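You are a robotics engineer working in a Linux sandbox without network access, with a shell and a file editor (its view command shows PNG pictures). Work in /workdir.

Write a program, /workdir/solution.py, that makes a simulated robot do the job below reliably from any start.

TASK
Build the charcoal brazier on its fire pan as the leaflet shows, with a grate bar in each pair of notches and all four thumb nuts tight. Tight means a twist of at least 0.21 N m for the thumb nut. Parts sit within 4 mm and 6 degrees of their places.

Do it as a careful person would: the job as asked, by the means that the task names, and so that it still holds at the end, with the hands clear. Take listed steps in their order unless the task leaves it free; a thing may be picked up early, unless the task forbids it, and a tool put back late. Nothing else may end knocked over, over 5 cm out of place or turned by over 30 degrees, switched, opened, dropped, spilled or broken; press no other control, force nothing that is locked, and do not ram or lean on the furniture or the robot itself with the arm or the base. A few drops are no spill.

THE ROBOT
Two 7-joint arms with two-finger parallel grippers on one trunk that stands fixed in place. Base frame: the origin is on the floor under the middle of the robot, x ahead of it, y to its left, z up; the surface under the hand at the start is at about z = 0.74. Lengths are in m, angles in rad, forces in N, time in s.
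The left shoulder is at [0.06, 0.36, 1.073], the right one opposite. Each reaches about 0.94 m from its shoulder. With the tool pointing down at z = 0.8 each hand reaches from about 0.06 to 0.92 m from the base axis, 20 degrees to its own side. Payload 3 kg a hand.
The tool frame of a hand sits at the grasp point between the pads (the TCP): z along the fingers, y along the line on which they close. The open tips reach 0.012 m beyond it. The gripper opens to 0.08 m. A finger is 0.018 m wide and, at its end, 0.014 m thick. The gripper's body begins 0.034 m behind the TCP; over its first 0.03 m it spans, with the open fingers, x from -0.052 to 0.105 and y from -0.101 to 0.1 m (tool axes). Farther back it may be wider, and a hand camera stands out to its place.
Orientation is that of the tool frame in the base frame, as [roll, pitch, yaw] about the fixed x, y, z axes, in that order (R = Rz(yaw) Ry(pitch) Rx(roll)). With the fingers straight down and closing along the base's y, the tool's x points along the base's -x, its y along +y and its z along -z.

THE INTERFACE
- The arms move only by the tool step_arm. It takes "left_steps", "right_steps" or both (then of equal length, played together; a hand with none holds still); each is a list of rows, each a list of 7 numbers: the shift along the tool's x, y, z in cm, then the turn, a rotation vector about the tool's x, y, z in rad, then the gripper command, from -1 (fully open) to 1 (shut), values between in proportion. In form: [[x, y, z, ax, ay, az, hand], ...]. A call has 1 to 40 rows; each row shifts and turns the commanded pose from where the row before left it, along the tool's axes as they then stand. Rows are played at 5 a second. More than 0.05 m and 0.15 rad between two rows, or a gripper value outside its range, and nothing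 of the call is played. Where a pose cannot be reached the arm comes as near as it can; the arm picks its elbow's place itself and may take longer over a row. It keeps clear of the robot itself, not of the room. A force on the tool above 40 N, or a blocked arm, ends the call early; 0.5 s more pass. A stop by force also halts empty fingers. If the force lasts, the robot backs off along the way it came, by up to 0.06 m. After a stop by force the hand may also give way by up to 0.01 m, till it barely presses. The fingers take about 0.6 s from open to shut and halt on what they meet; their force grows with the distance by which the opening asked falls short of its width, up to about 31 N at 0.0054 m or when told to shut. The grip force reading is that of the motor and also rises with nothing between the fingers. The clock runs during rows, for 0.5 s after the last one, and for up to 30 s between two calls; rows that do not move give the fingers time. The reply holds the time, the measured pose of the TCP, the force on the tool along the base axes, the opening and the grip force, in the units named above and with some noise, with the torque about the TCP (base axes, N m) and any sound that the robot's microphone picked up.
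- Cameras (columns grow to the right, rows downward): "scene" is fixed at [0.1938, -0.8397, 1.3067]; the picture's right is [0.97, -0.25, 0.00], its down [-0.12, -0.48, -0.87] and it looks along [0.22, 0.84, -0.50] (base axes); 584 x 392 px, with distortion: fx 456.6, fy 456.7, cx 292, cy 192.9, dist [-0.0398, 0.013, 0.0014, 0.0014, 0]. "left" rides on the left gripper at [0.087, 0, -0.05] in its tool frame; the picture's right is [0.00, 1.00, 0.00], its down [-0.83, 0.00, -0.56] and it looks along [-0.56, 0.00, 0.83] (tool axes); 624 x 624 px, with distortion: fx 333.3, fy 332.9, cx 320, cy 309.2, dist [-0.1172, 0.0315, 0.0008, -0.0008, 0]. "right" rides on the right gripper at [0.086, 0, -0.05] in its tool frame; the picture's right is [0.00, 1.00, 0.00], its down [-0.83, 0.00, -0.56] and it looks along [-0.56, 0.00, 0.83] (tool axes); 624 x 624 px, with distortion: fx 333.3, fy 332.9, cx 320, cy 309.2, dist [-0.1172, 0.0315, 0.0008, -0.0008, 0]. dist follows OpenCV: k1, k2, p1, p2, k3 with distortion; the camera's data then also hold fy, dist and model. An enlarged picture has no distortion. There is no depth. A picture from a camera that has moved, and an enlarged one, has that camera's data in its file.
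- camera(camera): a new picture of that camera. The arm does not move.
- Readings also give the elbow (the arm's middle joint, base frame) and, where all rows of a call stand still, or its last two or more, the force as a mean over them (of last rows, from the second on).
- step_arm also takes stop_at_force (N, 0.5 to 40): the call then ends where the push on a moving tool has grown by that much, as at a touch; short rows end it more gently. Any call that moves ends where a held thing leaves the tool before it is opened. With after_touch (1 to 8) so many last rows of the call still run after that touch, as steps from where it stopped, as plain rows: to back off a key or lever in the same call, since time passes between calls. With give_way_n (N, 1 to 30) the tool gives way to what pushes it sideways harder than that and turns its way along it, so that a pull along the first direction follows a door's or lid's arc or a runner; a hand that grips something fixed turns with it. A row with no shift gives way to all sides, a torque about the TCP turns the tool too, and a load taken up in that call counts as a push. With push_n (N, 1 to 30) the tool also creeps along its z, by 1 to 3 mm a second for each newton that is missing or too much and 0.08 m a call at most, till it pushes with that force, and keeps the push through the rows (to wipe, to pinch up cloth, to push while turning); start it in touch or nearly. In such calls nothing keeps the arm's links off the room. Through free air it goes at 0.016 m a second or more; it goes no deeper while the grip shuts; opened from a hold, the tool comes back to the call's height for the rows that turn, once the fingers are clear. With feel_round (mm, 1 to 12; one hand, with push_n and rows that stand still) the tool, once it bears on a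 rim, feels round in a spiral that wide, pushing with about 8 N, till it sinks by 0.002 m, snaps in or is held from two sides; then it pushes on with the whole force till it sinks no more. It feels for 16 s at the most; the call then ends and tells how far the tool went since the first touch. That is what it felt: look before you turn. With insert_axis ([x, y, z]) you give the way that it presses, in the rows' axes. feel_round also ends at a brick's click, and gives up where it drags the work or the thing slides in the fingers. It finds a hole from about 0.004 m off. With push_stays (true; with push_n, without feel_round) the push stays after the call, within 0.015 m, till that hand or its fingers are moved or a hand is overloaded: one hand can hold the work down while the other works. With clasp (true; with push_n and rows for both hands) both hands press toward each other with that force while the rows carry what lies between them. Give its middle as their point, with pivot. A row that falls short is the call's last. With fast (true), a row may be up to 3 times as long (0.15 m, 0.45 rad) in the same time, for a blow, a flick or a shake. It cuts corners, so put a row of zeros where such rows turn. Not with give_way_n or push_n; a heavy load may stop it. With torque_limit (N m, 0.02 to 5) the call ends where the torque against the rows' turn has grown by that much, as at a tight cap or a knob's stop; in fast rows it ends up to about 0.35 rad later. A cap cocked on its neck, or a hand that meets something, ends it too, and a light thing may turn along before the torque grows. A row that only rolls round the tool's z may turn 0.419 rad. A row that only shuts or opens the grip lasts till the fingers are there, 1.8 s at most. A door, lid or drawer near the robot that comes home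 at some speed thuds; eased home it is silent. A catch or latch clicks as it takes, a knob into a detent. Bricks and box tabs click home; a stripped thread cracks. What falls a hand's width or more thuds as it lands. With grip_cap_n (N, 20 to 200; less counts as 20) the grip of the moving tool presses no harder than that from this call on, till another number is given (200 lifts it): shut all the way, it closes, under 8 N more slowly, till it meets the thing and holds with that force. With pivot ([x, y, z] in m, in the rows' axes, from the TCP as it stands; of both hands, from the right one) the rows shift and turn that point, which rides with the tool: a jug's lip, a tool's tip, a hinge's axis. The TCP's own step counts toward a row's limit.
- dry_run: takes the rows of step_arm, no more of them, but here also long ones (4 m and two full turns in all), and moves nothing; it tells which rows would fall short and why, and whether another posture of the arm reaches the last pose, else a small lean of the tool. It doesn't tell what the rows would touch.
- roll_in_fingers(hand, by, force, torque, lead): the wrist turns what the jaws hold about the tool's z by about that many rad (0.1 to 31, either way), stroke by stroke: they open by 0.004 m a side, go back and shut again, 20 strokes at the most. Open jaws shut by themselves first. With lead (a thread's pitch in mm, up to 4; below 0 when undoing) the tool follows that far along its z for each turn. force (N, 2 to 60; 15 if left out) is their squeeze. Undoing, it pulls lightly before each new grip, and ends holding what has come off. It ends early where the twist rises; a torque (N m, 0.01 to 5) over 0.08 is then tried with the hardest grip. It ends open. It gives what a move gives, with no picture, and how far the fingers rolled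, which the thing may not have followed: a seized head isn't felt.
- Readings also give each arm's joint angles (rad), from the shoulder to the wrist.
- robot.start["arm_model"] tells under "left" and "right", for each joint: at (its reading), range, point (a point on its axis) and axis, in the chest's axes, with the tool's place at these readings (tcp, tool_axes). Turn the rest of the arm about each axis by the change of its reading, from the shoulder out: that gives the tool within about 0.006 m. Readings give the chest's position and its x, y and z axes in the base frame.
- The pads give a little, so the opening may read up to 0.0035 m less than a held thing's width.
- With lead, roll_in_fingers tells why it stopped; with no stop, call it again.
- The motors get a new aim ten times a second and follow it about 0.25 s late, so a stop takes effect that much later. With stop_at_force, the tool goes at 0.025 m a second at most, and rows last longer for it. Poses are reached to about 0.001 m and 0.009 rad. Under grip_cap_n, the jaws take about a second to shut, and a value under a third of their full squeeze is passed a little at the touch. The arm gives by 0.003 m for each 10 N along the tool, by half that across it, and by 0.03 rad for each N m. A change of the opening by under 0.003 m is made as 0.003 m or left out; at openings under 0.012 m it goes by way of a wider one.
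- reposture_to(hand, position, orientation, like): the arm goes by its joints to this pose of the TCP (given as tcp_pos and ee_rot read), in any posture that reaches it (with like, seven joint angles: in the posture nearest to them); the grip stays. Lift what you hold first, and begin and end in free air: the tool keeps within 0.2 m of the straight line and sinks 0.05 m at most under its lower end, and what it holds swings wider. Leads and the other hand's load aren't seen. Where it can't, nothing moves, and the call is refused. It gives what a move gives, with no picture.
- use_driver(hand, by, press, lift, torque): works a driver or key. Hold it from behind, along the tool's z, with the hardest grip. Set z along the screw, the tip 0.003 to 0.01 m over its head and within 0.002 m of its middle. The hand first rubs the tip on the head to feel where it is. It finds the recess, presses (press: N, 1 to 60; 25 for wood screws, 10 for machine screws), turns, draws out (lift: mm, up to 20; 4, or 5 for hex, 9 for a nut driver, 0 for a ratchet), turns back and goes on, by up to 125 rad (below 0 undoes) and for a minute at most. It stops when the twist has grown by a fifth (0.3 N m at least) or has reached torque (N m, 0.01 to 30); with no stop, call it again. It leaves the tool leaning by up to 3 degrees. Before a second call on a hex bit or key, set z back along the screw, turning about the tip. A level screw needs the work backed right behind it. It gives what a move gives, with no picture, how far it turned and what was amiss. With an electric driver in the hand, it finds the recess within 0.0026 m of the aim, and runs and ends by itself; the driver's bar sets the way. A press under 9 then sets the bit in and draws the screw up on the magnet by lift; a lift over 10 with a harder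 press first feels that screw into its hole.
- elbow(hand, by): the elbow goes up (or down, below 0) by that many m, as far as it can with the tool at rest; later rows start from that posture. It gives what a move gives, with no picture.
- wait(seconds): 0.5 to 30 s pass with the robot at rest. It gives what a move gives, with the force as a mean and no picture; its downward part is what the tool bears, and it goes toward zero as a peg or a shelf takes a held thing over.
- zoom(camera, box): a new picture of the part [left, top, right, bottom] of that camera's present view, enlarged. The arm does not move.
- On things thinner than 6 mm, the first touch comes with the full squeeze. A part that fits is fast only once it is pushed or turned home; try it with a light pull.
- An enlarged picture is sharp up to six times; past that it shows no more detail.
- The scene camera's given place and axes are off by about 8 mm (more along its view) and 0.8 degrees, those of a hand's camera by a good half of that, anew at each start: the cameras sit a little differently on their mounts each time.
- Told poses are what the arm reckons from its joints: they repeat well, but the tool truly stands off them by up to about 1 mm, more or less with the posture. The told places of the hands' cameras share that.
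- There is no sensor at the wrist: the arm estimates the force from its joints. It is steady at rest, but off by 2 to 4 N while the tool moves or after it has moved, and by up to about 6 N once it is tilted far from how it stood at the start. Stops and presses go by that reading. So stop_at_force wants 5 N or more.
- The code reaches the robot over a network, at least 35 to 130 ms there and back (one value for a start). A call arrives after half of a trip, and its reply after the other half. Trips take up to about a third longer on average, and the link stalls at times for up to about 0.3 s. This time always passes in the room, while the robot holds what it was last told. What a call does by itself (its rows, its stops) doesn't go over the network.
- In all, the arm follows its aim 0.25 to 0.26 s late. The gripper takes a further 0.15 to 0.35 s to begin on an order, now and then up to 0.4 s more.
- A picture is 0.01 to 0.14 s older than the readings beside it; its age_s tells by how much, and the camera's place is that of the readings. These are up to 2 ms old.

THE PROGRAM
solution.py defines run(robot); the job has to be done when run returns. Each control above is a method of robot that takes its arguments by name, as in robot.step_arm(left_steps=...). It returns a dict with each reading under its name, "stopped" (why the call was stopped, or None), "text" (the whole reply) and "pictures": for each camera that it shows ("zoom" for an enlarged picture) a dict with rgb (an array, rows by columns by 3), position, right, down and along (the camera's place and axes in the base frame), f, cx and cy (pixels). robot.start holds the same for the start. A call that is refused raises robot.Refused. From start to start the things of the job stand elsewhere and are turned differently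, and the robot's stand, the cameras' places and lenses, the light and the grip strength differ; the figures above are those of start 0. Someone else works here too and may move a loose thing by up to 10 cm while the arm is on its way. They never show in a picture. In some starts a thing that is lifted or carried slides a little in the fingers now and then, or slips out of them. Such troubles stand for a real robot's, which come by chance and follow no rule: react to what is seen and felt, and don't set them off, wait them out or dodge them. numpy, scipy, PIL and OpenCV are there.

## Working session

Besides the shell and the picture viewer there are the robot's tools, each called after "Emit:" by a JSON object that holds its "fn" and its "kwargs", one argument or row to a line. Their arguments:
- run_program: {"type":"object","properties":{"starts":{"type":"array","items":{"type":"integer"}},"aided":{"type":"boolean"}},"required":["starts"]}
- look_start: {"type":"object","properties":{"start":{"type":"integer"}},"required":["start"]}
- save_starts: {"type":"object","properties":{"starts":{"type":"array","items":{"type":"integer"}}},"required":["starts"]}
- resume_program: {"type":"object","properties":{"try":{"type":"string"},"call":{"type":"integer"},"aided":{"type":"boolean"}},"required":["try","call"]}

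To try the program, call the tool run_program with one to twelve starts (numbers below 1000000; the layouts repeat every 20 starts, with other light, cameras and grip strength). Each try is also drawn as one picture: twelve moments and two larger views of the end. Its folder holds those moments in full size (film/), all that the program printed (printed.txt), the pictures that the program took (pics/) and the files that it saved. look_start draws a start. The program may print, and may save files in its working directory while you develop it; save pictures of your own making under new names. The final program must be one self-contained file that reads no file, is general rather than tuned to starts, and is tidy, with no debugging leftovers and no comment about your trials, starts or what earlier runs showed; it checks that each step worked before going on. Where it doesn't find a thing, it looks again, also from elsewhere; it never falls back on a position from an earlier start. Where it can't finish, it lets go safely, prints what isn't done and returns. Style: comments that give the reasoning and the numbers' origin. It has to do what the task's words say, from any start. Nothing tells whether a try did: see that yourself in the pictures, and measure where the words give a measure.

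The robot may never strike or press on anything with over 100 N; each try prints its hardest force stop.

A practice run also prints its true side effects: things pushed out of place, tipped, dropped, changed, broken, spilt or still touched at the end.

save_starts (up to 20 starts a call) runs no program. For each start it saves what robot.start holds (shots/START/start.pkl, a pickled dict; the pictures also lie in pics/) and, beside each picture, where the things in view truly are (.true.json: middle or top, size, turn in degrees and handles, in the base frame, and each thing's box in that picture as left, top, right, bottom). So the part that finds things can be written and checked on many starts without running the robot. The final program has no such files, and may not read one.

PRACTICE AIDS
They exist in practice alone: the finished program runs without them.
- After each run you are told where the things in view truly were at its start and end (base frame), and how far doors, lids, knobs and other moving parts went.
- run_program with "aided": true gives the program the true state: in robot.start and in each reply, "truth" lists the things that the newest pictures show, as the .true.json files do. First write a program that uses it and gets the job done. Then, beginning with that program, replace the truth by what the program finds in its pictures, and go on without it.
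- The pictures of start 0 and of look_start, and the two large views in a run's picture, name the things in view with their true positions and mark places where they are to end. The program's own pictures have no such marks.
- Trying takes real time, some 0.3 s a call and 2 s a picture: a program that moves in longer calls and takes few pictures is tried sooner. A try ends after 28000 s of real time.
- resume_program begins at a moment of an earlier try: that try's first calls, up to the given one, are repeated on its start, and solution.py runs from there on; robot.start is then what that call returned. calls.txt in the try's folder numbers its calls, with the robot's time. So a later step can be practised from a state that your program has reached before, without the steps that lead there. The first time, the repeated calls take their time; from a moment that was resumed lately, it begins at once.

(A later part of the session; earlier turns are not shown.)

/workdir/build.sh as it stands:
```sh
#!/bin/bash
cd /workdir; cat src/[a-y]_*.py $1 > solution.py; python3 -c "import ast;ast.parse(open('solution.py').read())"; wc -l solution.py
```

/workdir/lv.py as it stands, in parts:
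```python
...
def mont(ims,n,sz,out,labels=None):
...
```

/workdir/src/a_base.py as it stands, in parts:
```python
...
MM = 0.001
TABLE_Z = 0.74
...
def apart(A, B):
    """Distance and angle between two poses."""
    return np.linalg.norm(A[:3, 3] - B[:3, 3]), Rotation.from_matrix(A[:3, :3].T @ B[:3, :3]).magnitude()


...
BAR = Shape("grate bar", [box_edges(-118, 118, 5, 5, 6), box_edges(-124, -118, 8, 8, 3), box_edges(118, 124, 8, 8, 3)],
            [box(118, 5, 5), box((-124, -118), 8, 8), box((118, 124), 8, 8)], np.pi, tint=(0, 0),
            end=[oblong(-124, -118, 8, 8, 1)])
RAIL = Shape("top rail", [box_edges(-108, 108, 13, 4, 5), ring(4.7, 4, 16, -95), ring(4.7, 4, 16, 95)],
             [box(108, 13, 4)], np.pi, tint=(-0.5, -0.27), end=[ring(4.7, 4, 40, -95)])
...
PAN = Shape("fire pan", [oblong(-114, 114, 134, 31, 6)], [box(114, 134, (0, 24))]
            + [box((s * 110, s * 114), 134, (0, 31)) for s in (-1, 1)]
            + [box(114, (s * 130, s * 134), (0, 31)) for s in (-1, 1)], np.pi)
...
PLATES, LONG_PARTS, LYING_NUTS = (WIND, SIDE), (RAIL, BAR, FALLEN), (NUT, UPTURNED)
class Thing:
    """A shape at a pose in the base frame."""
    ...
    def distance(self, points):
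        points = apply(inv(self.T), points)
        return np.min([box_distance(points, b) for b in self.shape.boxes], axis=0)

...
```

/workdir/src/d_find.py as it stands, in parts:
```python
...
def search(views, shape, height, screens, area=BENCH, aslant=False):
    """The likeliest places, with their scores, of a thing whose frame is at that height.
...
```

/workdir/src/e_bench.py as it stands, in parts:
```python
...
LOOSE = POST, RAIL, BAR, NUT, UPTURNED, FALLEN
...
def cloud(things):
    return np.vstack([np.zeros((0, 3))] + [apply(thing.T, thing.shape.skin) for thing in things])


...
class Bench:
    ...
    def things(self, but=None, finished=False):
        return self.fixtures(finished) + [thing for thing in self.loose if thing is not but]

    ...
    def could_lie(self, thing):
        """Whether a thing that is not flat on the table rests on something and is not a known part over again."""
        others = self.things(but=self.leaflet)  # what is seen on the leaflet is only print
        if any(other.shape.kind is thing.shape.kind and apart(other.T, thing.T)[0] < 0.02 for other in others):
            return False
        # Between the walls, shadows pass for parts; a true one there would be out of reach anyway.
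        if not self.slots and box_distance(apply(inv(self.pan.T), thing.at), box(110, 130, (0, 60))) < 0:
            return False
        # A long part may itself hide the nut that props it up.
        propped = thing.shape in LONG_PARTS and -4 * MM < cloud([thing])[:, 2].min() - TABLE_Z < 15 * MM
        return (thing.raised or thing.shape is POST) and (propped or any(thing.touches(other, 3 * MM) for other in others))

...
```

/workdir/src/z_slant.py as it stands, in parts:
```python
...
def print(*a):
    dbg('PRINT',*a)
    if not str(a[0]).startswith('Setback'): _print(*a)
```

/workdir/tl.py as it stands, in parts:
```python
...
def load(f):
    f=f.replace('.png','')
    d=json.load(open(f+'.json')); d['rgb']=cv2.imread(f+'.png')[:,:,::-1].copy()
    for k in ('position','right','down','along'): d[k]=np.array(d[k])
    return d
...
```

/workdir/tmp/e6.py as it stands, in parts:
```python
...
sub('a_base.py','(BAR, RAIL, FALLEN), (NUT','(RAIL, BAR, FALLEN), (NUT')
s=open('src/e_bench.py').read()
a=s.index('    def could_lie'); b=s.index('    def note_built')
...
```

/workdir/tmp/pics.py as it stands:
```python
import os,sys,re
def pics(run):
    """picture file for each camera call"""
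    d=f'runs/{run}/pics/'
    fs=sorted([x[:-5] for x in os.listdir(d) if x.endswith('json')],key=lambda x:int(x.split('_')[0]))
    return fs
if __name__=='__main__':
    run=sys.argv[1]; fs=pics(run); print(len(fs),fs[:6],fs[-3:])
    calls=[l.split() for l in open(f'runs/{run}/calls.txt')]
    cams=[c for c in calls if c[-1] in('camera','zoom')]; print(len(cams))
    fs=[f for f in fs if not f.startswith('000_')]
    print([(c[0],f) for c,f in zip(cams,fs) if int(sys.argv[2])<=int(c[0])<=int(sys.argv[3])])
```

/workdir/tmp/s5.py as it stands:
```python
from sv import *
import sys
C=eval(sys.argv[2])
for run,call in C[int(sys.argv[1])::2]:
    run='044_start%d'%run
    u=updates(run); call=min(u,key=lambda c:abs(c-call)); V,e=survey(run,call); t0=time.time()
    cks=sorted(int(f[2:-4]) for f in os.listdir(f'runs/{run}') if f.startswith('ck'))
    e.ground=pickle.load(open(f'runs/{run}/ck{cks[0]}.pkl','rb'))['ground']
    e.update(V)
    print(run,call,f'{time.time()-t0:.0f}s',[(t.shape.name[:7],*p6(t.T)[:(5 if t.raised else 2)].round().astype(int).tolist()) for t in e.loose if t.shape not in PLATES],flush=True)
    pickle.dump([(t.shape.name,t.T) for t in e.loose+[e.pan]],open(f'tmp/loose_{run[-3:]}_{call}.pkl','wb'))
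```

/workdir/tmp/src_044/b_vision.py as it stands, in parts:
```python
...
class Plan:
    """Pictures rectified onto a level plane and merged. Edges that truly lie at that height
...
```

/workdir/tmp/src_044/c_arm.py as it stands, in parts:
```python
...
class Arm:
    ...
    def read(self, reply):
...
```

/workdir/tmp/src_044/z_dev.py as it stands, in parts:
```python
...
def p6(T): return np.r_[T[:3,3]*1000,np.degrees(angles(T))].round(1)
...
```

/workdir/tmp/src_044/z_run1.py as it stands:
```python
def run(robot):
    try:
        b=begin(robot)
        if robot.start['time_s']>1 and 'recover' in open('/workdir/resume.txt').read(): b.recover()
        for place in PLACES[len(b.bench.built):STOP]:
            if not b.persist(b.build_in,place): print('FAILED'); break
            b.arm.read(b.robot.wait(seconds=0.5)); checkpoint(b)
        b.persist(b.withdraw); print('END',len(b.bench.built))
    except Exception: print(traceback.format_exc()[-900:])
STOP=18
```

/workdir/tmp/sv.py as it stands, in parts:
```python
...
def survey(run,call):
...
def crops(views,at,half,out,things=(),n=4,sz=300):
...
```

```bash
cd /workdir && cat tmp/ed.py && python3 - <<'E'
import sys; sys.path.insert(0,'tmp')
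p='src/e_bench.py'; s=open(p).read()
old='''        others = self.things(but=self.leaflet)  # what is seen on the leaflet is only print
        if any(other.shape.kind is thing.shape.kind and apart(other.T, thing.T)[0] < 0.02 for other in others):
            return False
'''
new='''        others, skin = self.things(but=self.leaflet), cloud([thing])  # what is seen on the leaflet is only print
        if any(other.shape.kind is thing.shape.kind and other.distance(skin).max() < 0.02 for other in others):
            return False
'''
assert old in s; s=s.replace(old,new)
old='-4 * MM < cloud([thing])[:, 2].min() - TABLE_Z < 15 * MM'
assert old in s; s=s.replace(old,'-4 * MM < skin[:, 2].min() - TABLE_Z < 15 * MM')
open(p,'w').write(s)
E
sed -i "s/044_start/045_start/" tmp/s5.py
for r in 502 509 513 501; do echo == $r; grep -n -i -E "SLANT|truth|update" runs/045_start$r/dbg.txt | cut -c1-260 | head -24; done
```

```text
import re
def sub(f,a,b,n=1):
    s=open('src/'+f).read(); assert s.count(a)>=1,(f,a); assert n==0 or s.count(a)==n,(f,a,s.count(a)); open('src/'+f,'w').write(s.replace(a,b))
== 502
15:[134] update [('notched', 498, -292), ('notched', 542, -284), ('vented ', 586, -276), ('vented ', 631, -268), ('post', 412, -273), ('post', 411, -332), ('post', 336, -89), ('post', 409, -398), ('top rai', 617, 413), ('top rai', 547, 310), ('grate b', 388, 3
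34:[187] update [('notched', 498, -292), ('notched', 542, -285), ('vented ', 587, -277), ('vented ', 631, -269), ('post', 337, -89), ('post', 411, -332), ('post', 412, -273), ('post', 409, -399), ('top rai', 617, 413), ('top rai', 548, 311), ('grate b', 435, 2
48:[223] update [('notched', 498, -292), ('notched', 542, -284), ('vented ', 586, -276), ('vented ', 631, -268), ('post', 336, -88), ('post', 412, -272), ('post', 411, -332), ('post', 409, -398), ('top rai', 617, 414), ('top rai', 547, 311), ('grate b', 388, 3
62:[259] update [('notched', 498, -292), ('notched', 542, -284), ('vented ', 586, -276), ('vented ', 631, -268), ('post', 412, -273), ('post', 411, -332), ('post', 336, -89), ('post', 409, -398), ('top rai', 617, 414), ('top rai', 547, 310), ('grate b', 388, 3
76:[295] update [('notched', 498, -293), ('notched', 542, -285), ('vented ', 586, -277), ('vented ', 631, -269), ('post', 337, -89), ('post', 411, -332), ('post', 412, -273), ('post', 409, -399), ('top rai', 618, 414), ('top rai', 548, 310), ('grate b', 435, 2
94:[348] update [('notched', 498, -292), ('notched', 542, -284), ('vented ', 586, -276), ('vented ', 630, -268), ('post', 336, -89), ('post', 412, -273), ('post', 409, -398), ('post', 411, -332), ('top rai', 617, 414), ('grate b', 388, 310), ('grate b', 311, 2
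122:[424] update [('notched', 498, -292), ('notched', 542, -284), ('vented ', 586, -276), ('vented ', 630, -268), ('post', 411, -273), ('post', 411, -332), ('post', 409, -398), ('top rai', 617, 413), ('top rai', 579, 274), ('grate b', 388, 310), ('grate b', 43
== 509
15:[133] update [('notched', 495, -278), ('notched', 540, -277), ('vented ', 585, -275), ('vented ', 630, -274), ('post', 376, -290), ('post', 448, -386), ('post', 509, -446), ('post', 360, -238), ('top rai', 557, 340), ('top rai', 498, 336), ('grate b', 331, 
33:[185] update [('notched', 495, -278), ('notched', 540, -277), ('vented ', 585, -275), ('vented ', 630, -274), ('post', 509, -447), ('post', 376, -290), ('post', 361, -238), ('post', 448, -386), ('top rai', 557, 339), ('top rai', 498, 336), ('grate b', 285, 
65:[261] update [('notched', 494, -278), ('notched', 539, -276), ('vented ', 584, -275), ('vented ', 629, -273), ('post', 509, -446), ('post', 360, -238), ('post', 447, -386), ('post', 375, -290), ('top rai', 557, 340), ('top rai', 497, 336), ('grate b', 285, 
84:[308] update [('notched', 495, -278), ('notched', 540, -276), ('vented ', 585, -275), ('vented ', 630, -274), ('post', 375, -290), ('post', 448, -386), ('post', 360, -238), ('post', 509, -446), ('top rai', 557, 340), ('top rai', 498, 336), ('grate b', 284, 
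102:[357] update [('notched', 495, -278), ('notched', 540, -277), ('vented ', 585, -275), ('vented ', 630, -274), ('post', 509, -447), ('post', 376, -290), ('post', 448, -386), ('post', 361, -238), ('top rai', 557, 340), ('top rai', 498, 336), ('grate b', 285,
116:[393] update [('notched', 495, -277), ('notched', 539, -276), ('vented ', 584, -275), ('vented ', 629, -273), ('post', 509, -446), ('post', 360, -238), ('post', 447, -386), ('post', 375, -290), ('top rai', 557, 340), ('top rai', 498, 336), ('grate b', 284,
134:[448] update [('notched', 495, -278), ('notched', 540, -276), ('vented ', 585, -275), ('vented ', 630, -274), ('post', 375, -290), ('post', 448, -386), ('post', 360, -238), ('top rai', 557, 340), ('top rai', 498, 336), ('grate b', 285, 333), ('grate b', 42
== 513
15:[135] update [('notched', 301, -249), ('notched', 346, -254), ('vented ', 390, -259), ('vented ', 435, -265), ('post', 485, -403), ('post', 540, -426), ('post', 322, -417), ('post', 532, -283), ('top rai', 441, 304), ('top rai', 597, 361), ('grate b', 296, 
41:[186] update [('notched', 301, -249), ('notched', 346, -254), ('vented ', 391, -259), ('vented ', 435, -264), ('post', 323, -417), ('post', 541, -426), ('post', 485, -403), ('post', 533, -283), ('top rai', 597, 361), ('top rai', 442, 304), ('grate b', 342, 
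55:[222] update [('notched', 301, -249), ('notched', 345, -254), ('vented ', 390, -259), ('vented ', 435, -264), ('post', 322, -417), ('post', 540, -425), ('post', 484, -402), ('post', 532, -282), ('top rai', 596, 362), ('top rai', 441, 305), ('grate b', 341, 
77:[258] update [('notched', 301, -249), ('notched', 345, -254), ('vented ', 390, -259), ('vented ', 435, -264), ('post', 485, -403), ('post', 322, -417), ('post', 540, -426), ('post', 532, -283), ('top rai', 597, 361), ('top rai', 442, 304), ('grate b', 244, 
99:[294] update [('notched', 301, -249), ('notched', 346, -254), ('vented ', 390, -259), ('vented ', 435, -265), ('post', 323, -417), ('post', 541, -426), ('post', 485, -403), ('post', 533, -283), ('top rai', 597, 361), ('top rai', 442, 304), ('grate b', 342, 
118:[349] update [('notched', 301, -249), ('notched', 345, -254), ('vented ', 390, -259), ('vented ', 435, -264), ('post', 322, -417), ('post', 484, -403), ('post', 540, -425), ('post', 532, -282), ('top rai', 441, 305), ('grate b', 341, 298), ('grate b', 244,
132:[385] update [('notched', 301, -249), ('notched', 345, -254), ('vented ', 390, -259), ('vented ', 435, -264), ('post', 484, -403), ('post', 540, -425), ('post', 322, -417), ('post', 532, -282), ('top rai', 441, 304), ('grate b', 244, 258), ('grate b', 341,
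154:[421] update [('notched', 301, -249), ('notched', 346, -254), ('vented ', 390, -259), ('vented ', 435, -265), ('post', 323, -417), ('post', 485, -403), ('post', 540, -426), ('post', 532, -283), ('top rai', 442, 304), ('grate b', 342, 297), ('grate b', 245,
168:[457] update [('notched', 301, -249), ('notched', 345, -254), ('vented ', 390, -259), ('vented ', 435, -264), ('post', 484, -402), ('post', 322, -417), ('post', 540, -425), ('post', 532, -282), ('top rai', 441, 305), ('grate b', 341, 298), ('grate b', 244,
186:[514] update [('notched', 301, -249), ('notched', 345, -254), ('vented ', 390, -259), ('vented ', 435, -264), ('post', 484, -403), ('post', 322, -417), ('post', 532, -283), ('top rai', 441, 305), ('grate b', 244, 258), ('grate b', 341, 297), ('thumb n', 24
210:[554] update [('notched', 301, -249), ('notched', 346, -254), ('vented ', 390, -259), ('vented ', 435, -265), ('post', 323, -417), ('post', 485, -403), ('post', 532, -283), ('top rai', 442, 304), ('grate b', 342, 298), ('grate b', 245, 258), ('thumb n', 24
== 501
15:[134] update [('notched', 466, -220), ('notched', 511, -219), ('vented ', 556, -219), ('vented ', 601, -219), ('post', 405, -361), ('post', 393, -264), ('post', 401, -130), ('post', 313, -242), ('top rai', 478, 407), ('top rai', 654, 466), ('grate b', 430, 
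33:[187] update [('notched', 466, -220), ('notched', 511, -220), ('vented ', 556, -220), ('vented ', 601, -219), ('post', 405, -361), ('post', 313, -242), ('post', 393, -264), ('post', 400, -130), ('top rai', 654, 465), ('top rai', 478, 406), ('grate b', 339, 
71:[278] update [('notched', 465, -220), ('notched', 510, -219), ('vented ', 555, -219), ('vented ', 600, -218), ('post', 313, -242), ('post', 393, -263), ('post', 400, -130), ('post', 405, -360), ('top rai', 654, 465), ('top rai', 478, 407), ('grate b', 294, 
88:[324] update [('notched', 466, -220), ('notched', 511, -220), ('vented ', 556, -219), ('vented ', 601, -219), ('post', 393, -264), ('post', 405, -361), ('post', 400, -130), ('post', 313, -242), ('top rai', 478, 406), ('top rai', 654, 466), ('grate b', 339, 
118:[400] update [('notched', 466, -220), ('notched', 511, -220), ('vented ', 556, -220), ('vented ', 601, -219), ('post', 405, -361), ('post', 313, -242), ('post', 393, -264), ('top rai', 655, 465), ('top rai', 478, 406), ('grate b', 339, 404), ('grate b', 38
139:[449] update [('notched', 466, -220), ('notched', 510, -219), ('vented ', 555, -219), ('vented ', 600, -219), ('post', 313, -242), ('post', 393, -264), ('post', 405, -360), ('top rai', 654, 465), ('top rai', 478, 407), ('grate b', 293, 425), ('grate b', 38
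160:[498] update [('notched', 466, -220), ('notched', 511, -220), ('vented ', 556, -219), ('vented ', 601, -219), ('post', 405, -361), ('post', 393, -264), ('post', 313, -242), ('top rai', 478, 407), ('top rai', 654, 465), ('grate b', 338, 404), ('grate b', 29
181:[547] update [('notched', 466, -220), ('notched', 511, -220), ('vented ', 556, -219), ('vented ', 601, -219), ('post', 405, -361), ('post', 393, -264), ('post', 313, -242), ('top rai', 654, 465), ('top rai', 478, 406), ('grate b', 339, 404), ('grate b', 38
```

```bash
cd /workdir && ./build.sh "src/z_dev.py src/z_run1.py" && cat dev.py | head -20; C="((502,187),(509,261),(513,349),(501,400))"; (./py tmp/s5.py 0 "$C" & ./py tmp/s5.py 1 "$C"; wait) 2>&1 | cut -c1-900
```

```text
2124 solution.py
import glob, pickle, numpy as np, cv2, sys
np.set_printoptions(precision=4, suppress=True, linewidth=200)
exec(''.join(open(f).read() for f in sorted(glob.glob('src/[a-y]_*.py'))), globals())
from lv import mont
FLIPD=np.diag([-1.,1,-1])
class FakeArm:
    def __init__(s,l,errors=None):
        s.told=np.eye(4); s.told[:3,:3]=l['R']@FLIPD; s.told[:3,3]=l['p']; s.opening=l['w']; s.errors=np.zeros(13) if errors is None else errors
    def joint_axes(s): return np.zeros((7,6))
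def draw(view,things,screens=(),col=(0,255,255),im=None):
    im=((view.rgb/255.)**0.75*255).astype(np.uint8) if im is None else im
    for t in things:
        e=view.edges_of(t.shape,t.T,[s for s in screens if s is not t])
        for u,v in view.project(apply(t.T,e[:,:3])): cv2.circle(im,(int(u*16),int(v*16)),12,col,-1,cv2.LINE_AA,4)
    return im
def undump(d):
    v=View.__new__(View); v.__dict__.update(d); v.fields={}; return v
def load(s):
    f=glob.glob(f'runs/009_start{s}/log.pkl')+glob.glob(f'runs/007_start{s}/log.pkl')
    o=pickle.load(open(f[0],'rb'))
045_start509 261 92s [('post', 509, -446), ('post', 448, -386), ('post', 360, -238), ('post', 375, -290), ('top rai', 556, 340), ('top rai', 496, 336), ('grate b', 284, 333), ('grate b', 382, 331), ('grate b', 426, 324), ('thumb n', 540, 194), ('thumb n', 666, 156), ('thumb n', 338, -374), ('thumb n', 404, -166), ('grate b', 422, 335, 759, 60, 0)]
045_start502 187 152s [('post', 337, -89), ('post', 411, -332), ('post', 412, -273), ('post', 410, -398), ('top rai', 618, 413), ('top rai', 548, 310), ('grate b', 351, 335), ('grate b', 388, 310), ('grate b', 436, 291), ('thumb n', 531, -160), ('thumb n', 350, -232), ('thumb n', 666, 29), ('thumb n', 788, 328)]
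045_start501 400 143s [('post', 406, -361), ('post', 314, -242), ('post', 393, -264), ('top rai', 655, 466), ('top rai', 478, 407), ('grate b', 339, 404), ('grate b', 388, 389), ('grate b', 294, 425), ('thumb n', 602, 272), ('thumb n', 293, -137), ('thumb n', 328, -346), ('thumb n', 605, 120), ('fallen ', 620, 319), ('grate b', 345, 119, 771, 90, 0)]
045_start513 349 188s [('post', 321, -416), ('post', 539, -424), ('post', 484, -402), ('post', 531, -282), ('top rai', 441, 304), ('grate b', 341, 297), ('grate b', 244, 258), ('thumb n', 248, -120), ('thumb n', 579, 104), ('thumb n', 579, -32), ('thumb n', 515, 378)]
```

```bash
cd /workdir && cat > tmp/s7.py <<'E'
from sv import *
ims=[]
for run,call,at in ((502,187,(0.327,0.287,0.755)),(513,349,(0.45,0.31,0.752)),(501,400,(0.63,0.335,0.755))):
    V,e=survey('045_start%d'%run,call)
    ims+=crops(V,at,0.15,None,n=3)
mont(ims,3,420,'tmp/c7.png')
E
./py tmp/s7.py
```

```text
(no output)
```

View /workdir/tmp/c7.png

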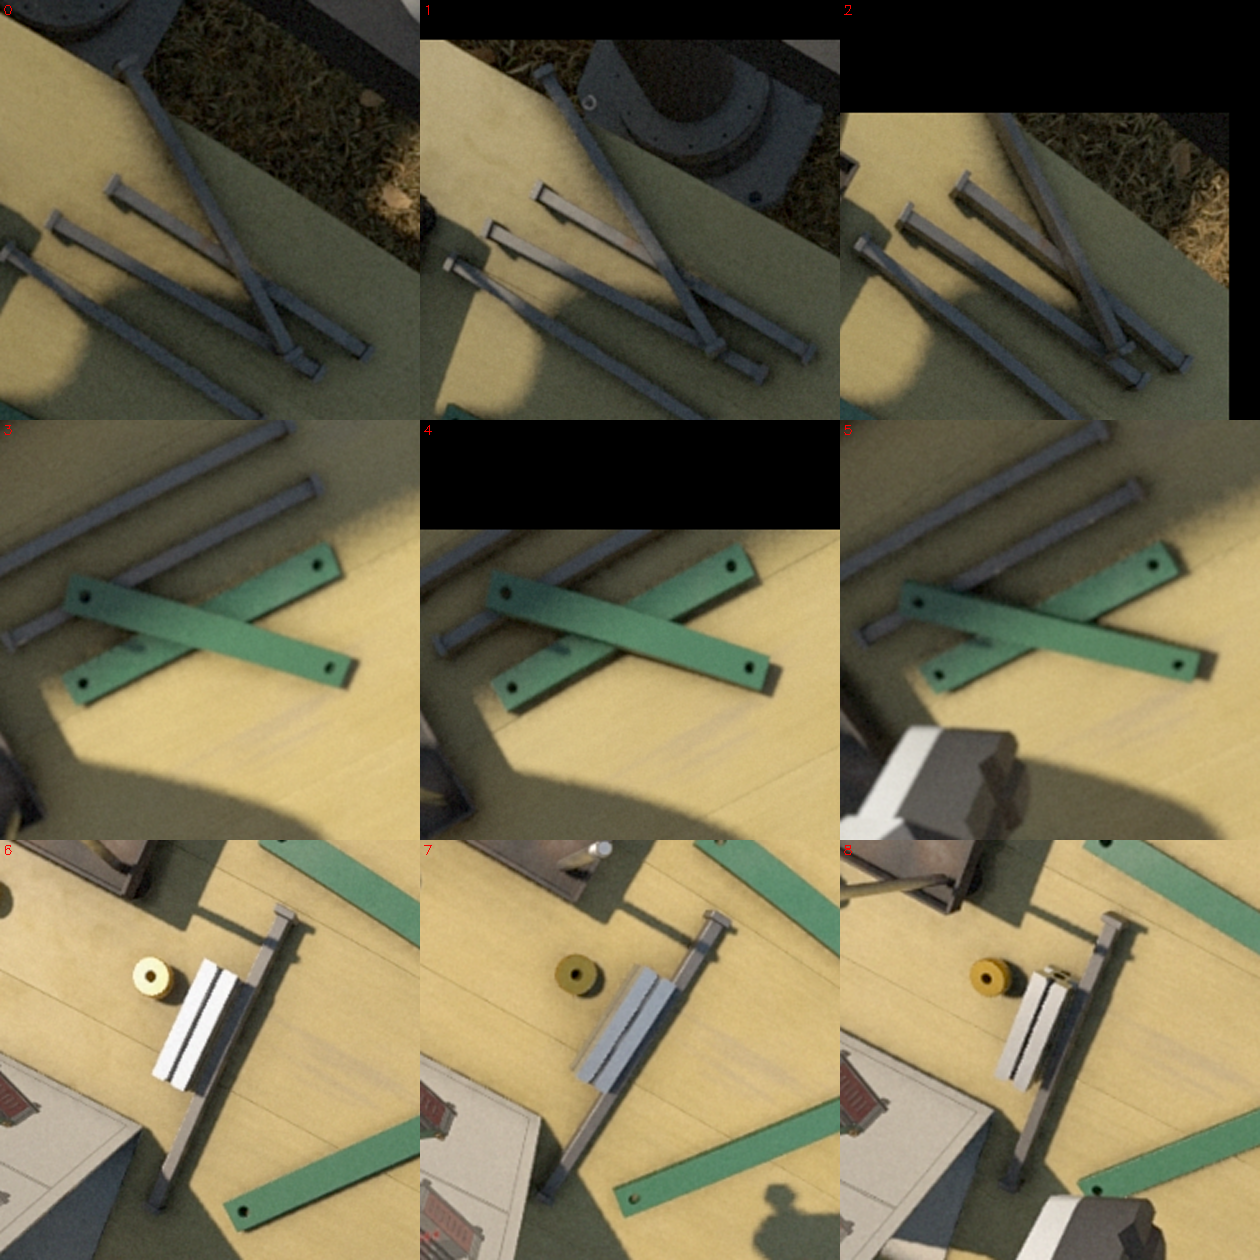

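```bash
cd /workdir && cat src/b_vision.py
```

```text
# ---------------------------------------------------------------- seeing

def edge_field(rgb, blur):
    """The direction of the edges in a picture as (cos, sin) of the doubled angle. Taken from
    the logarithm of the colours and saturating at a step of some 10 %, it is nearly the same
    in sun and shade, and it averages to zero over grain."""
    image = np.log(cv2.GaussianBlur(rgb.astype(np.float32), (0, 0), blur) + 20)
    gx, gy = cv2.Sobel(image, -1, 1, 0) / 8, cv2.Sobel(image, -1, 0, 1) / 8
    xx, yy, xy = (gx * gx).sum(2), (gy * gy).sum(2), (gx * gy).sum(2)
    return np.dstack([xx - yy, 2 * xy]) / (xx + yy + (0.04 / max(blur, 1)) ** 2)[..., None]


def doubled(tangents):
    """What edge_field shows on an edge that runs along these directions of the picture."""
    u, v = tangents[..., 0], tangents[..., 1]
    return np.stack([v * v - u * u, -2 * u * v], -1) / (u * u + v * v + 1e-12)[..., None]


def sample(image, uv):
    uv = np.clip(uv, -9, 9999).astype(np.float32)
    return cv2.remap(image, uv[..., 0], uv[..., 1], cv2.INTER_LINEAR, borderMode=cv2.BORDER_REPLICATE)


class View:
    """A picture of a hand's camera, with where the camera truly was."""

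    def __init__(self, picture, arm):
        self.rgb, self.arm = picture["rgb"], arm
        self.f = np.array([picture["f"], picture.get("fy", picture["f"])])
        self.centre = np.array([picture["cx"], picture["cy"]])
        self.dist = picture.get("dist")
        self.told = np.eye(4)
        axes = np.array([picture[key] for key in ("right", "down", "along")]).T
        self.told[:3, :3], self.told[:3, 3] = Rotation.from_matrix(axes).as_matrix(), picture["position"]
        self.told_hand, self.joint_axes, self.opening = arm.told, arm.joint_axes(), arm.opening
        self.fields = {}
        self.correct(arm.errors)

    def correct(self, errors):
        """Apply a calibration: six errors of the camera's mount, then those of the arm."""
        arm_error = nudge(errors[6:] @ self.joint_axes)
        self.T, self.hand = arm_error @ self.told @ nudge(errors[:6]), arm_error @ self.told_hand
        self.eye = self.T[:3, 3]

    def project(self, points):
        local = (points - self.eye) @ self.T[:3, :3]
        depth = np.maximum(local[..., 2], 1e-3)
        x, y = np.clip(local[..., 0] / depth, -2, 2), np.clip(local[..., 1] / depth, -2, 2)
        if self.dist is not None:
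            k1, k2, p1, p2, k3 = self.dist
            r2 = x * x + y * y
            k = 1 + r2 * (k1 + r2 * (k2 + r2 * k3))
            x, y = (x * k + 2 * p1 * x * y + p2 * (r2 + 2 * x * x),
                    y * k + p1 * (r2 + 2 * y * y) + 2 * p2 * x * y)
        return np.stack([x, y], -1) * self.f + self.centre

    def scale(self, points):
        """Pixels to the metre at these points."""
        return self.f[0] / np.maximum((points - self.eye) @ self.T[:3, 2], 1e-3)

    def shows(self, points, screens=()):
        """Which points lie in the picture, hidden neither by the hand nor by the screens."""
        uv = self.project(points)
        seen = np.all((uv > 4) & (uv < np.array(self.rgb.shape[1::-1]) - 5), axis=-1)
        back = inv(self.hand)
        local, eye = apply(back, points), apply(back, self.eye)
        for bounds in hand_boxes(self.opening)[:7]:
            seen &= ~box_hides(local, eye, bounds + [[-MM], [MM]])
        for thing in screens:
            seen &= ~thing.hides(points, self.eye)
        return seen

    def field(self, blur):
        blur = 2 ** (round(2 * np.log2(max(blur, 0.7))) / 2)
        if blur not in self.fields:
            self.fields[blur] = edge_field(self.rgb, blur)
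        return self.fields[blur]

    def edges_of(self, shape, T, screens=()):
        """The edge samples of a thing that this picture should show, in the thing's frame."""
        edges = shape.seen_from(apply(inv(T), self.eye))
        return edges[self.shows(apply(T, edges[:, :3]), screens)]

    def trace(self, edges, poses):
        """Where edge samples fall in the picture, and their directions there, for a stack of poses."""
        R, p = np.swapaxes(poses[..., :3, :3], -1, -2), poses[..., None, :3, 3]
        points = edges[:, :3] @ R + p
        uv = self.project(points)
        return uv, self.project(points + edges[:, 3:] @ R * 1e-4) - uv

    def agreement(self, edges, poses, blur):
        """For each pose and sample: 1 where the picture has an edge that way, about 0 by chance."""
        uv, along = self.trace(edges, poses)
        field = self.field(blur * np.median(self.scale(apply(poses[0], edges[:, :3]))))
        return (sample(field, uv) * doubled(along)).sum(-1)

    def nearest_edges(self, edges, T, reach):
        """For each sample the strongest edge within reach across it: its pixel, normal and weight."""
        uv, along = self.trace(edges, T)
        normal = along[:, ::-1] * [1, -1] / (np.linalg.norm(along, axis=1)[:, None] + 1e-12)
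        span = np.maximum(reach * self.scale(apply(T, edges[:, :3])), 1.5)
        steps = np.linspace(-1.2, 1.2, 25)
        image = np.log(cv2.GaussianBlur(self.rgb.astype(np.float32), (0, 0), max(0.7, np.median(span) / 8)) + 20)
        profile = sample(image, uv[:, None] + normal[:, None] * (span[:, None] * steps)[..., None])
        slope = np.linalg.norm(profile[:, 2:] - profile[:, :-2], axis=2)
        best = (np.sqrt(slope) * np.exp(-0.5 * steps[1:-1] ** 2)).argmax(1).clip(2, 20)
        around = best[:, None] + np.arange(-2, 3)
        peak = np.take_along_axis(slope, around, 1) ** 2 + 1e-12
        offset = (peak * steps[1:-1][around]).sum(1) / peak.sum(1) * span
        return uv + normal * offset[:, None], normal, np.minimum(np.sqrt(peak.sum(1)) / 0.08, 1)


def fit(views, shape, T, freedom, screens=(), about=None, step=MM):
    """Fit a thing's edges to pictures. freedom gives how far it may be off in each of x, y, z
    and the turns about them, in the frame about (its own, if none is given). A grid search
    with that step finds the place, least squares on the edges refines it. Returns the pose
    and how well its edges agree with the pictures, from about 0 to 1."""
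    about = T if about is None else about
    inside, freedom = inv(about) @ T, np.array(freedom, float)
    free = np.flatnonzero(freedom)
    lever = np.linalg.norm(apply(inside, shape.edges[:, :3]), axis=1).mean()
    unit = np.r_[np.ones(3), np.full(3, 1 / lever)]

    def posed(x):
        full = np.zeros(np.shape(x)[:-1] + (6,))
        full[..., free] = x * unit[free]
        return about @ nudge(full) @ inside

    def visible(at):
        pairs = [(view, view.edges_of(shape, at, screens)) for view in views]
        return [(view, edges) for view, edges in pairs if len(edges) >= 3]

    x, span = np.zeros(len(free)), freedom[free] / unit[free]
    while True:
        # Where the grid would be too large, a coarser one is searched first.
        coarse = max(step, (np.prod(2 * span + step) / 6000) ** (1 / len(free)))
        counts = np.ceil(span / coarse)
        grid = x + np.array(list(itertools.product(*[np.arange(-n, n + 1) for n in counts]))) * coarse
        pairs = visible(posed(x))
        if not pairs:
            return T, 0.0
        poses = posed(grid)
        thin = 1 + sum(len(edges) for _, edges in pairs) // 250
        x = grid[sum(view.agreement(edges[::thin], poses, coarse / 2).sum(1) for view, edges in pairs).argmax()]
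        if coarse <= step:
            break
        span = np.minimum(span, 2 * coarse)

    for reach in (1.5 * step, step, 0.6 * step):
        at = posed(x)
        found = [(view, edges, *view.nearest_edges(edges, at, reach), view.scale(apply(at, edges[:, :3])))
                 for view, edges in visible(at)]

        def misfit(guess, start=x, found=found):
            T = posed(guess)
            rows = [((view.project(apply(T, edges[:, :3])) - pixel) * normal).sum(1) * weight / scale
                    for view, edges, pixel, normal, weight, scale in found]
            return np.concatenate(rows + [0.2 * (guess - start)]) / reach

        x = least_squares(misfit, x, bounds=(x - 2 * reach, x + 2 * reach), loss="cauchy", f_scale=0.25,
                          x_scale=MM, max_nfev=12).x
    return posed(x), score(views, shape, posed(x), screens, step / 3)


def score(views, shape, T, screens=(), blur=MM / 3):
    """How well the pictures agree with a thing at that pose, from about 0 to 1."""
    pairs = [(view, view.edges_of(shape, T, screens)) for view in views]
    marks = [view.agreement(edges, T[None], blur)[0] for view, edges in pairs if len(edges) >= 3]
    return float(np.concatenate(marks).mean()) if marks else 0.0


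class Plan:
    """Pictures rectified onto a level plane and merged. Edges that truly lie at that height
    fall together, all others fade."""

    def __init__(self, views, z, low, high, pixel):
        self.low, self.pixel = np.array(low, float), pixel
        xs, ys = np.arange(low[0], high[0], pixel), np.arange(low[1], high[1], pixel)
        points = np.dstack(np.meshgrid(xs, ys) + (np.full((len(ys), len(xs)), z),))
        self.field, total = np.zeros(points.shape[:2] + (2,), np.float32), np.full(points.shape[:2], 1e-3, np.float32)
        for view in views:
            sparse = points[::4, ::4]
            rays = sparse - view.eye
            # Steep, near views show the most.
            weight = view.shows(sparse) * (rays[..., 2] / np.linalg.norm(rays, axis=2)) ** 4
            weight = cv2.resize(cv2.erode(weight.astype(np.float32), np.ones((3, 3))), points.shape[1::-1])
            blur = max(0.01, 0.4 * pixel * view.f[0] / (view.eye[2] - z) - 0.4)
            flat = sample(cv2.GaussianBlur(view.rgb, (0, 0), blur), view.project(points))
            self.field += edge_field(flat, 0.7) * weight[..., None]
            total += weight
        self.field /= total[..., None]

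    def matches(self, edges, yaws, count, spacing):
        """The best places for a level outline, as (x, y, yaw), no two within spacing."""
        best, best_yaw = np.full(self.field.shape[:2], -1.0), np.zeros(self.field.shape[:2])
        for yaw in yaws:
            R = pose(yaw=yaw)[:2, :2]
            spots = edges[:, :2] @ R.T / self.pixel
            middle = np.ceil(np.abs(spots).max(0)).astype(int) + 1
            corner, rest = np.floor(spots).astype(int) + middle, spots % 1
            kernel = np.zeros((*(2 * middle[::-1] + 1), 2), np.float32)
            for du, dv in itertools.product((0, 1), repeat=2):
                share = np.abs(1 - du - rest[:, 0]) * np.abs(1 - dv - rest[:, 1]) / len(edges)
                np.add.at(kernel, (corner[:, 1] + dv, corner[:, 0] + du), doubled(edges[:, 3:5] @ R.T) * share[:, None])
            match = sum(cv2.filter2D(self.field[..., i], -1, kernel[..., i], borderType=cv2.BORDER_CONSTANT) for i in (0, 1))
            best_yaw[match > best] = yaw
            best = np.maximum(best, match)
        places = []
        for _ in range(count):
            v, u = np.unravel_index(best.argmax(), best.shape)
            places.append((*(self.low + np.array([u, v]) * self.pixel), best_yaw[v, u]))
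            spread = pose(yaw=best_yaw[v, u])[:2, :2] @ (np.array([[1, 1, -1, -1], [1, -1, -1, 1]]) * np.array(spacing)[:, None])
            cv2.fillConvexPoly(best, np.round(spread.T / self.pixel + [u, v]).astype(np.int32), -1.0)
        return places
```

```bash
cd /workdir && cat > tmp/s8.py <<'E'
from sv import *
import sys
run,call,shape,at=[(513,349,RAIL,(0.45,0.31)),(501,400,BAR,(0.640,0.342)),(502,187,BAR,(0.327,0.287))][int(sys.argv[1])]
V,e=survey('045_start%d'%run,call)
cks=sorted(int(f[2:-4]) for f in os.listdir(f'runs/045_start{run}') if f.startswith('ck'))
e.ground=pickle.load(open(f'runs/045_start{run}/ck{cks[0]}.pkl','rb'))['ground']
S={s.name:s for s in LOOSE+PLATES+(PAN,)}
e.loose=[Thing(S[n],T) for n,T in pickle.load(open(f'tmp/loose_{run}_{call}.pkl','rb'))[:-1]]
e.loose=[t for t in e.loose if not t.raised or t.shape in PLATES]
print(e.ground)
om=Plan.matches
def m(self,*a):
    r=om(self,*a); print('  prop',[(i,round(x*1e3),round(y*1e3),round(np.degrees(w))) for i,(x,y,w) in enumerate(r) if np.hypot(x-at[0],y-at[1])<0.07]); return r
Plan.matches=m
for level,asl in ((0,False),(7,True),(15,True),(9,False)):
    print(run,level,asl)
    r=search(V,shape,TABLE_Z+level*MM+shape.half[2],e.things(),e.ground,asl)
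    for mk,t in r[:4]: print('   ',round(mk,2),p6(t.T).round(),e.could_lie(t))
E
(./py tmp/s8.py 0 > tmp/o0 & ./py tmp/s8.py 1 > tmp/o1; wait; ./py tmp/s8.py 2 > tmp/o2); cat tmp/o0 tmp/o1 tmp/o2; grep -h "truth\|true\|TRUE" runs/045_start513/dbg.txt | sed -n 1,3p | cut -c1-300
```

```text
[[ 0.2285 -0.4428]
 [ 0.6131  0.4692]]
513 0 False
  prop [(0, 441, 303, 90), (1, 451, 309, 47), (8, 459, 303, 79)]
    0.68 [441. 305. 744.  89.   0.   0.] False
    0.15 [245. 240. 744.  94.   0.   0.] False
    0.09 [267.  17. 744.  90.   0.   0.] False
    0.02 [366. 303. 744.  89.   0.   0.] False
513 7 True
  prop [(0, 451, 309, 47)]
    0.11 [244. 233. 740.  95.  -1.  -0.] False
    0.09 [266.  26. 740.  88.  -7.   0.] False
    0.02 [366. 301. 749.  89.   8.   0.] False
    -0.09 [271. -34. 755.  91.  -2.   0.] True
513 15 True
  prop [(0, 451, 309, 47), (10, 389, 335, 88)]
    0.03 [272.  29. 765.  90.   5.   0.] True
    0.01 [366. 301. 751.  89.   7.   0.] False
513 9 False
  prop [(0, 451, 309, 47)]
    0.09 [269.  25. 753.  91.   0.   0.] True
    -0.03 [367. 306. 753.  89.   0.   0.] True
[[ 0.2724 -0.3789]
 [ 0.7476  0.549 ]]
501 0 False
  prop [(4, 636, 349, 0), (10, 636, 341, 0)]
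    0.71 [339. 404. 748.  90.   0.   0.] False
    0.7 [388. 389. 748.  93.   0.   0.] False
    0.7 [294. 425. 748.  96.   0.   0.] False
    0.41 [645. 340. 748.   0.   0.   0.] False
501 7 True
  prop [(10, 632, 343, 0), (11, 630, 353, 0)]
    0.69 [388. 389. 746.  93.  -0.   0.] False
    0.69 [339. 404. 746.  90.   0.   0.] False
    0.68 [294. 425. 747.  96.   0.  -0.] False
    0.47 [345. 114. 772.  90.   1.  -0.] True
501 15 True
  prop []
    0.67 [339. 404. 746.  90.   0.  -0.] False
    0.39 [558. 112. 772.  90.   0.  -0.] True
501 9 False
  prop [(10, 632, 345, 0)]
    0.51 [295. 427. 757.  96.   0.   0.] False
    0.51 [340. 409. 757.  90.   0.   0.] False
    0.35 [628. 342. 757.   0.   0.   0.] True
    0.19 [394. 393. 757.  90.   0.   0.] False
[[ 0.3202 -0.412 ]
 [ 0.8013  0.5216]]
502 0 False
  prop [(1, 388, 308, 90), (2, 350, 332, 87), (7, 356, 334, 85)]
    0.58 [388. 310. 748.  90.   0.   0.] False
    0.58 [435. 291. 748.  85.   0.   0.] False
    0.58 [351. 335. 748.  88.   0.   0.] False
    0.32 [737.   9. 748.  85.   0.   0.] False
502 7 True
  prop [(3, 388, 304, 88), (5, 352, 336, 87), (9, 358, 334, 87)]
    0.61 [435. 291. 748.  85.  -0.  -0.] False
    0.57 [388. 310. 747.  90.   0.  -0.] False
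    0.57 [351. 335. 747.  88.  -0.   0.] False
502 15 True
  prop [(5, 352, 332, 87), (8, 388, 304, 90), (10, 360, 334, 87)]
    0.17 [618.  30. 769.  90.   1.   0.] True
502 9 False
  prop [(3, 388, 306, 88), (4, 350, 332, 87), (9, 356, 336, 90)]
    0.44 [352. 336. 757.  88.   0.   0.] False
    0.44 [388. 311. 757.  90.   0.   0.] False
    0.23 [443. 284. 757.  82.   0.   0.] False
    0.01 [724.   2. 757.  87.   0.   0.] True
[568]   true in hand [  0.3   0.1 -40.2] tilt 0
```

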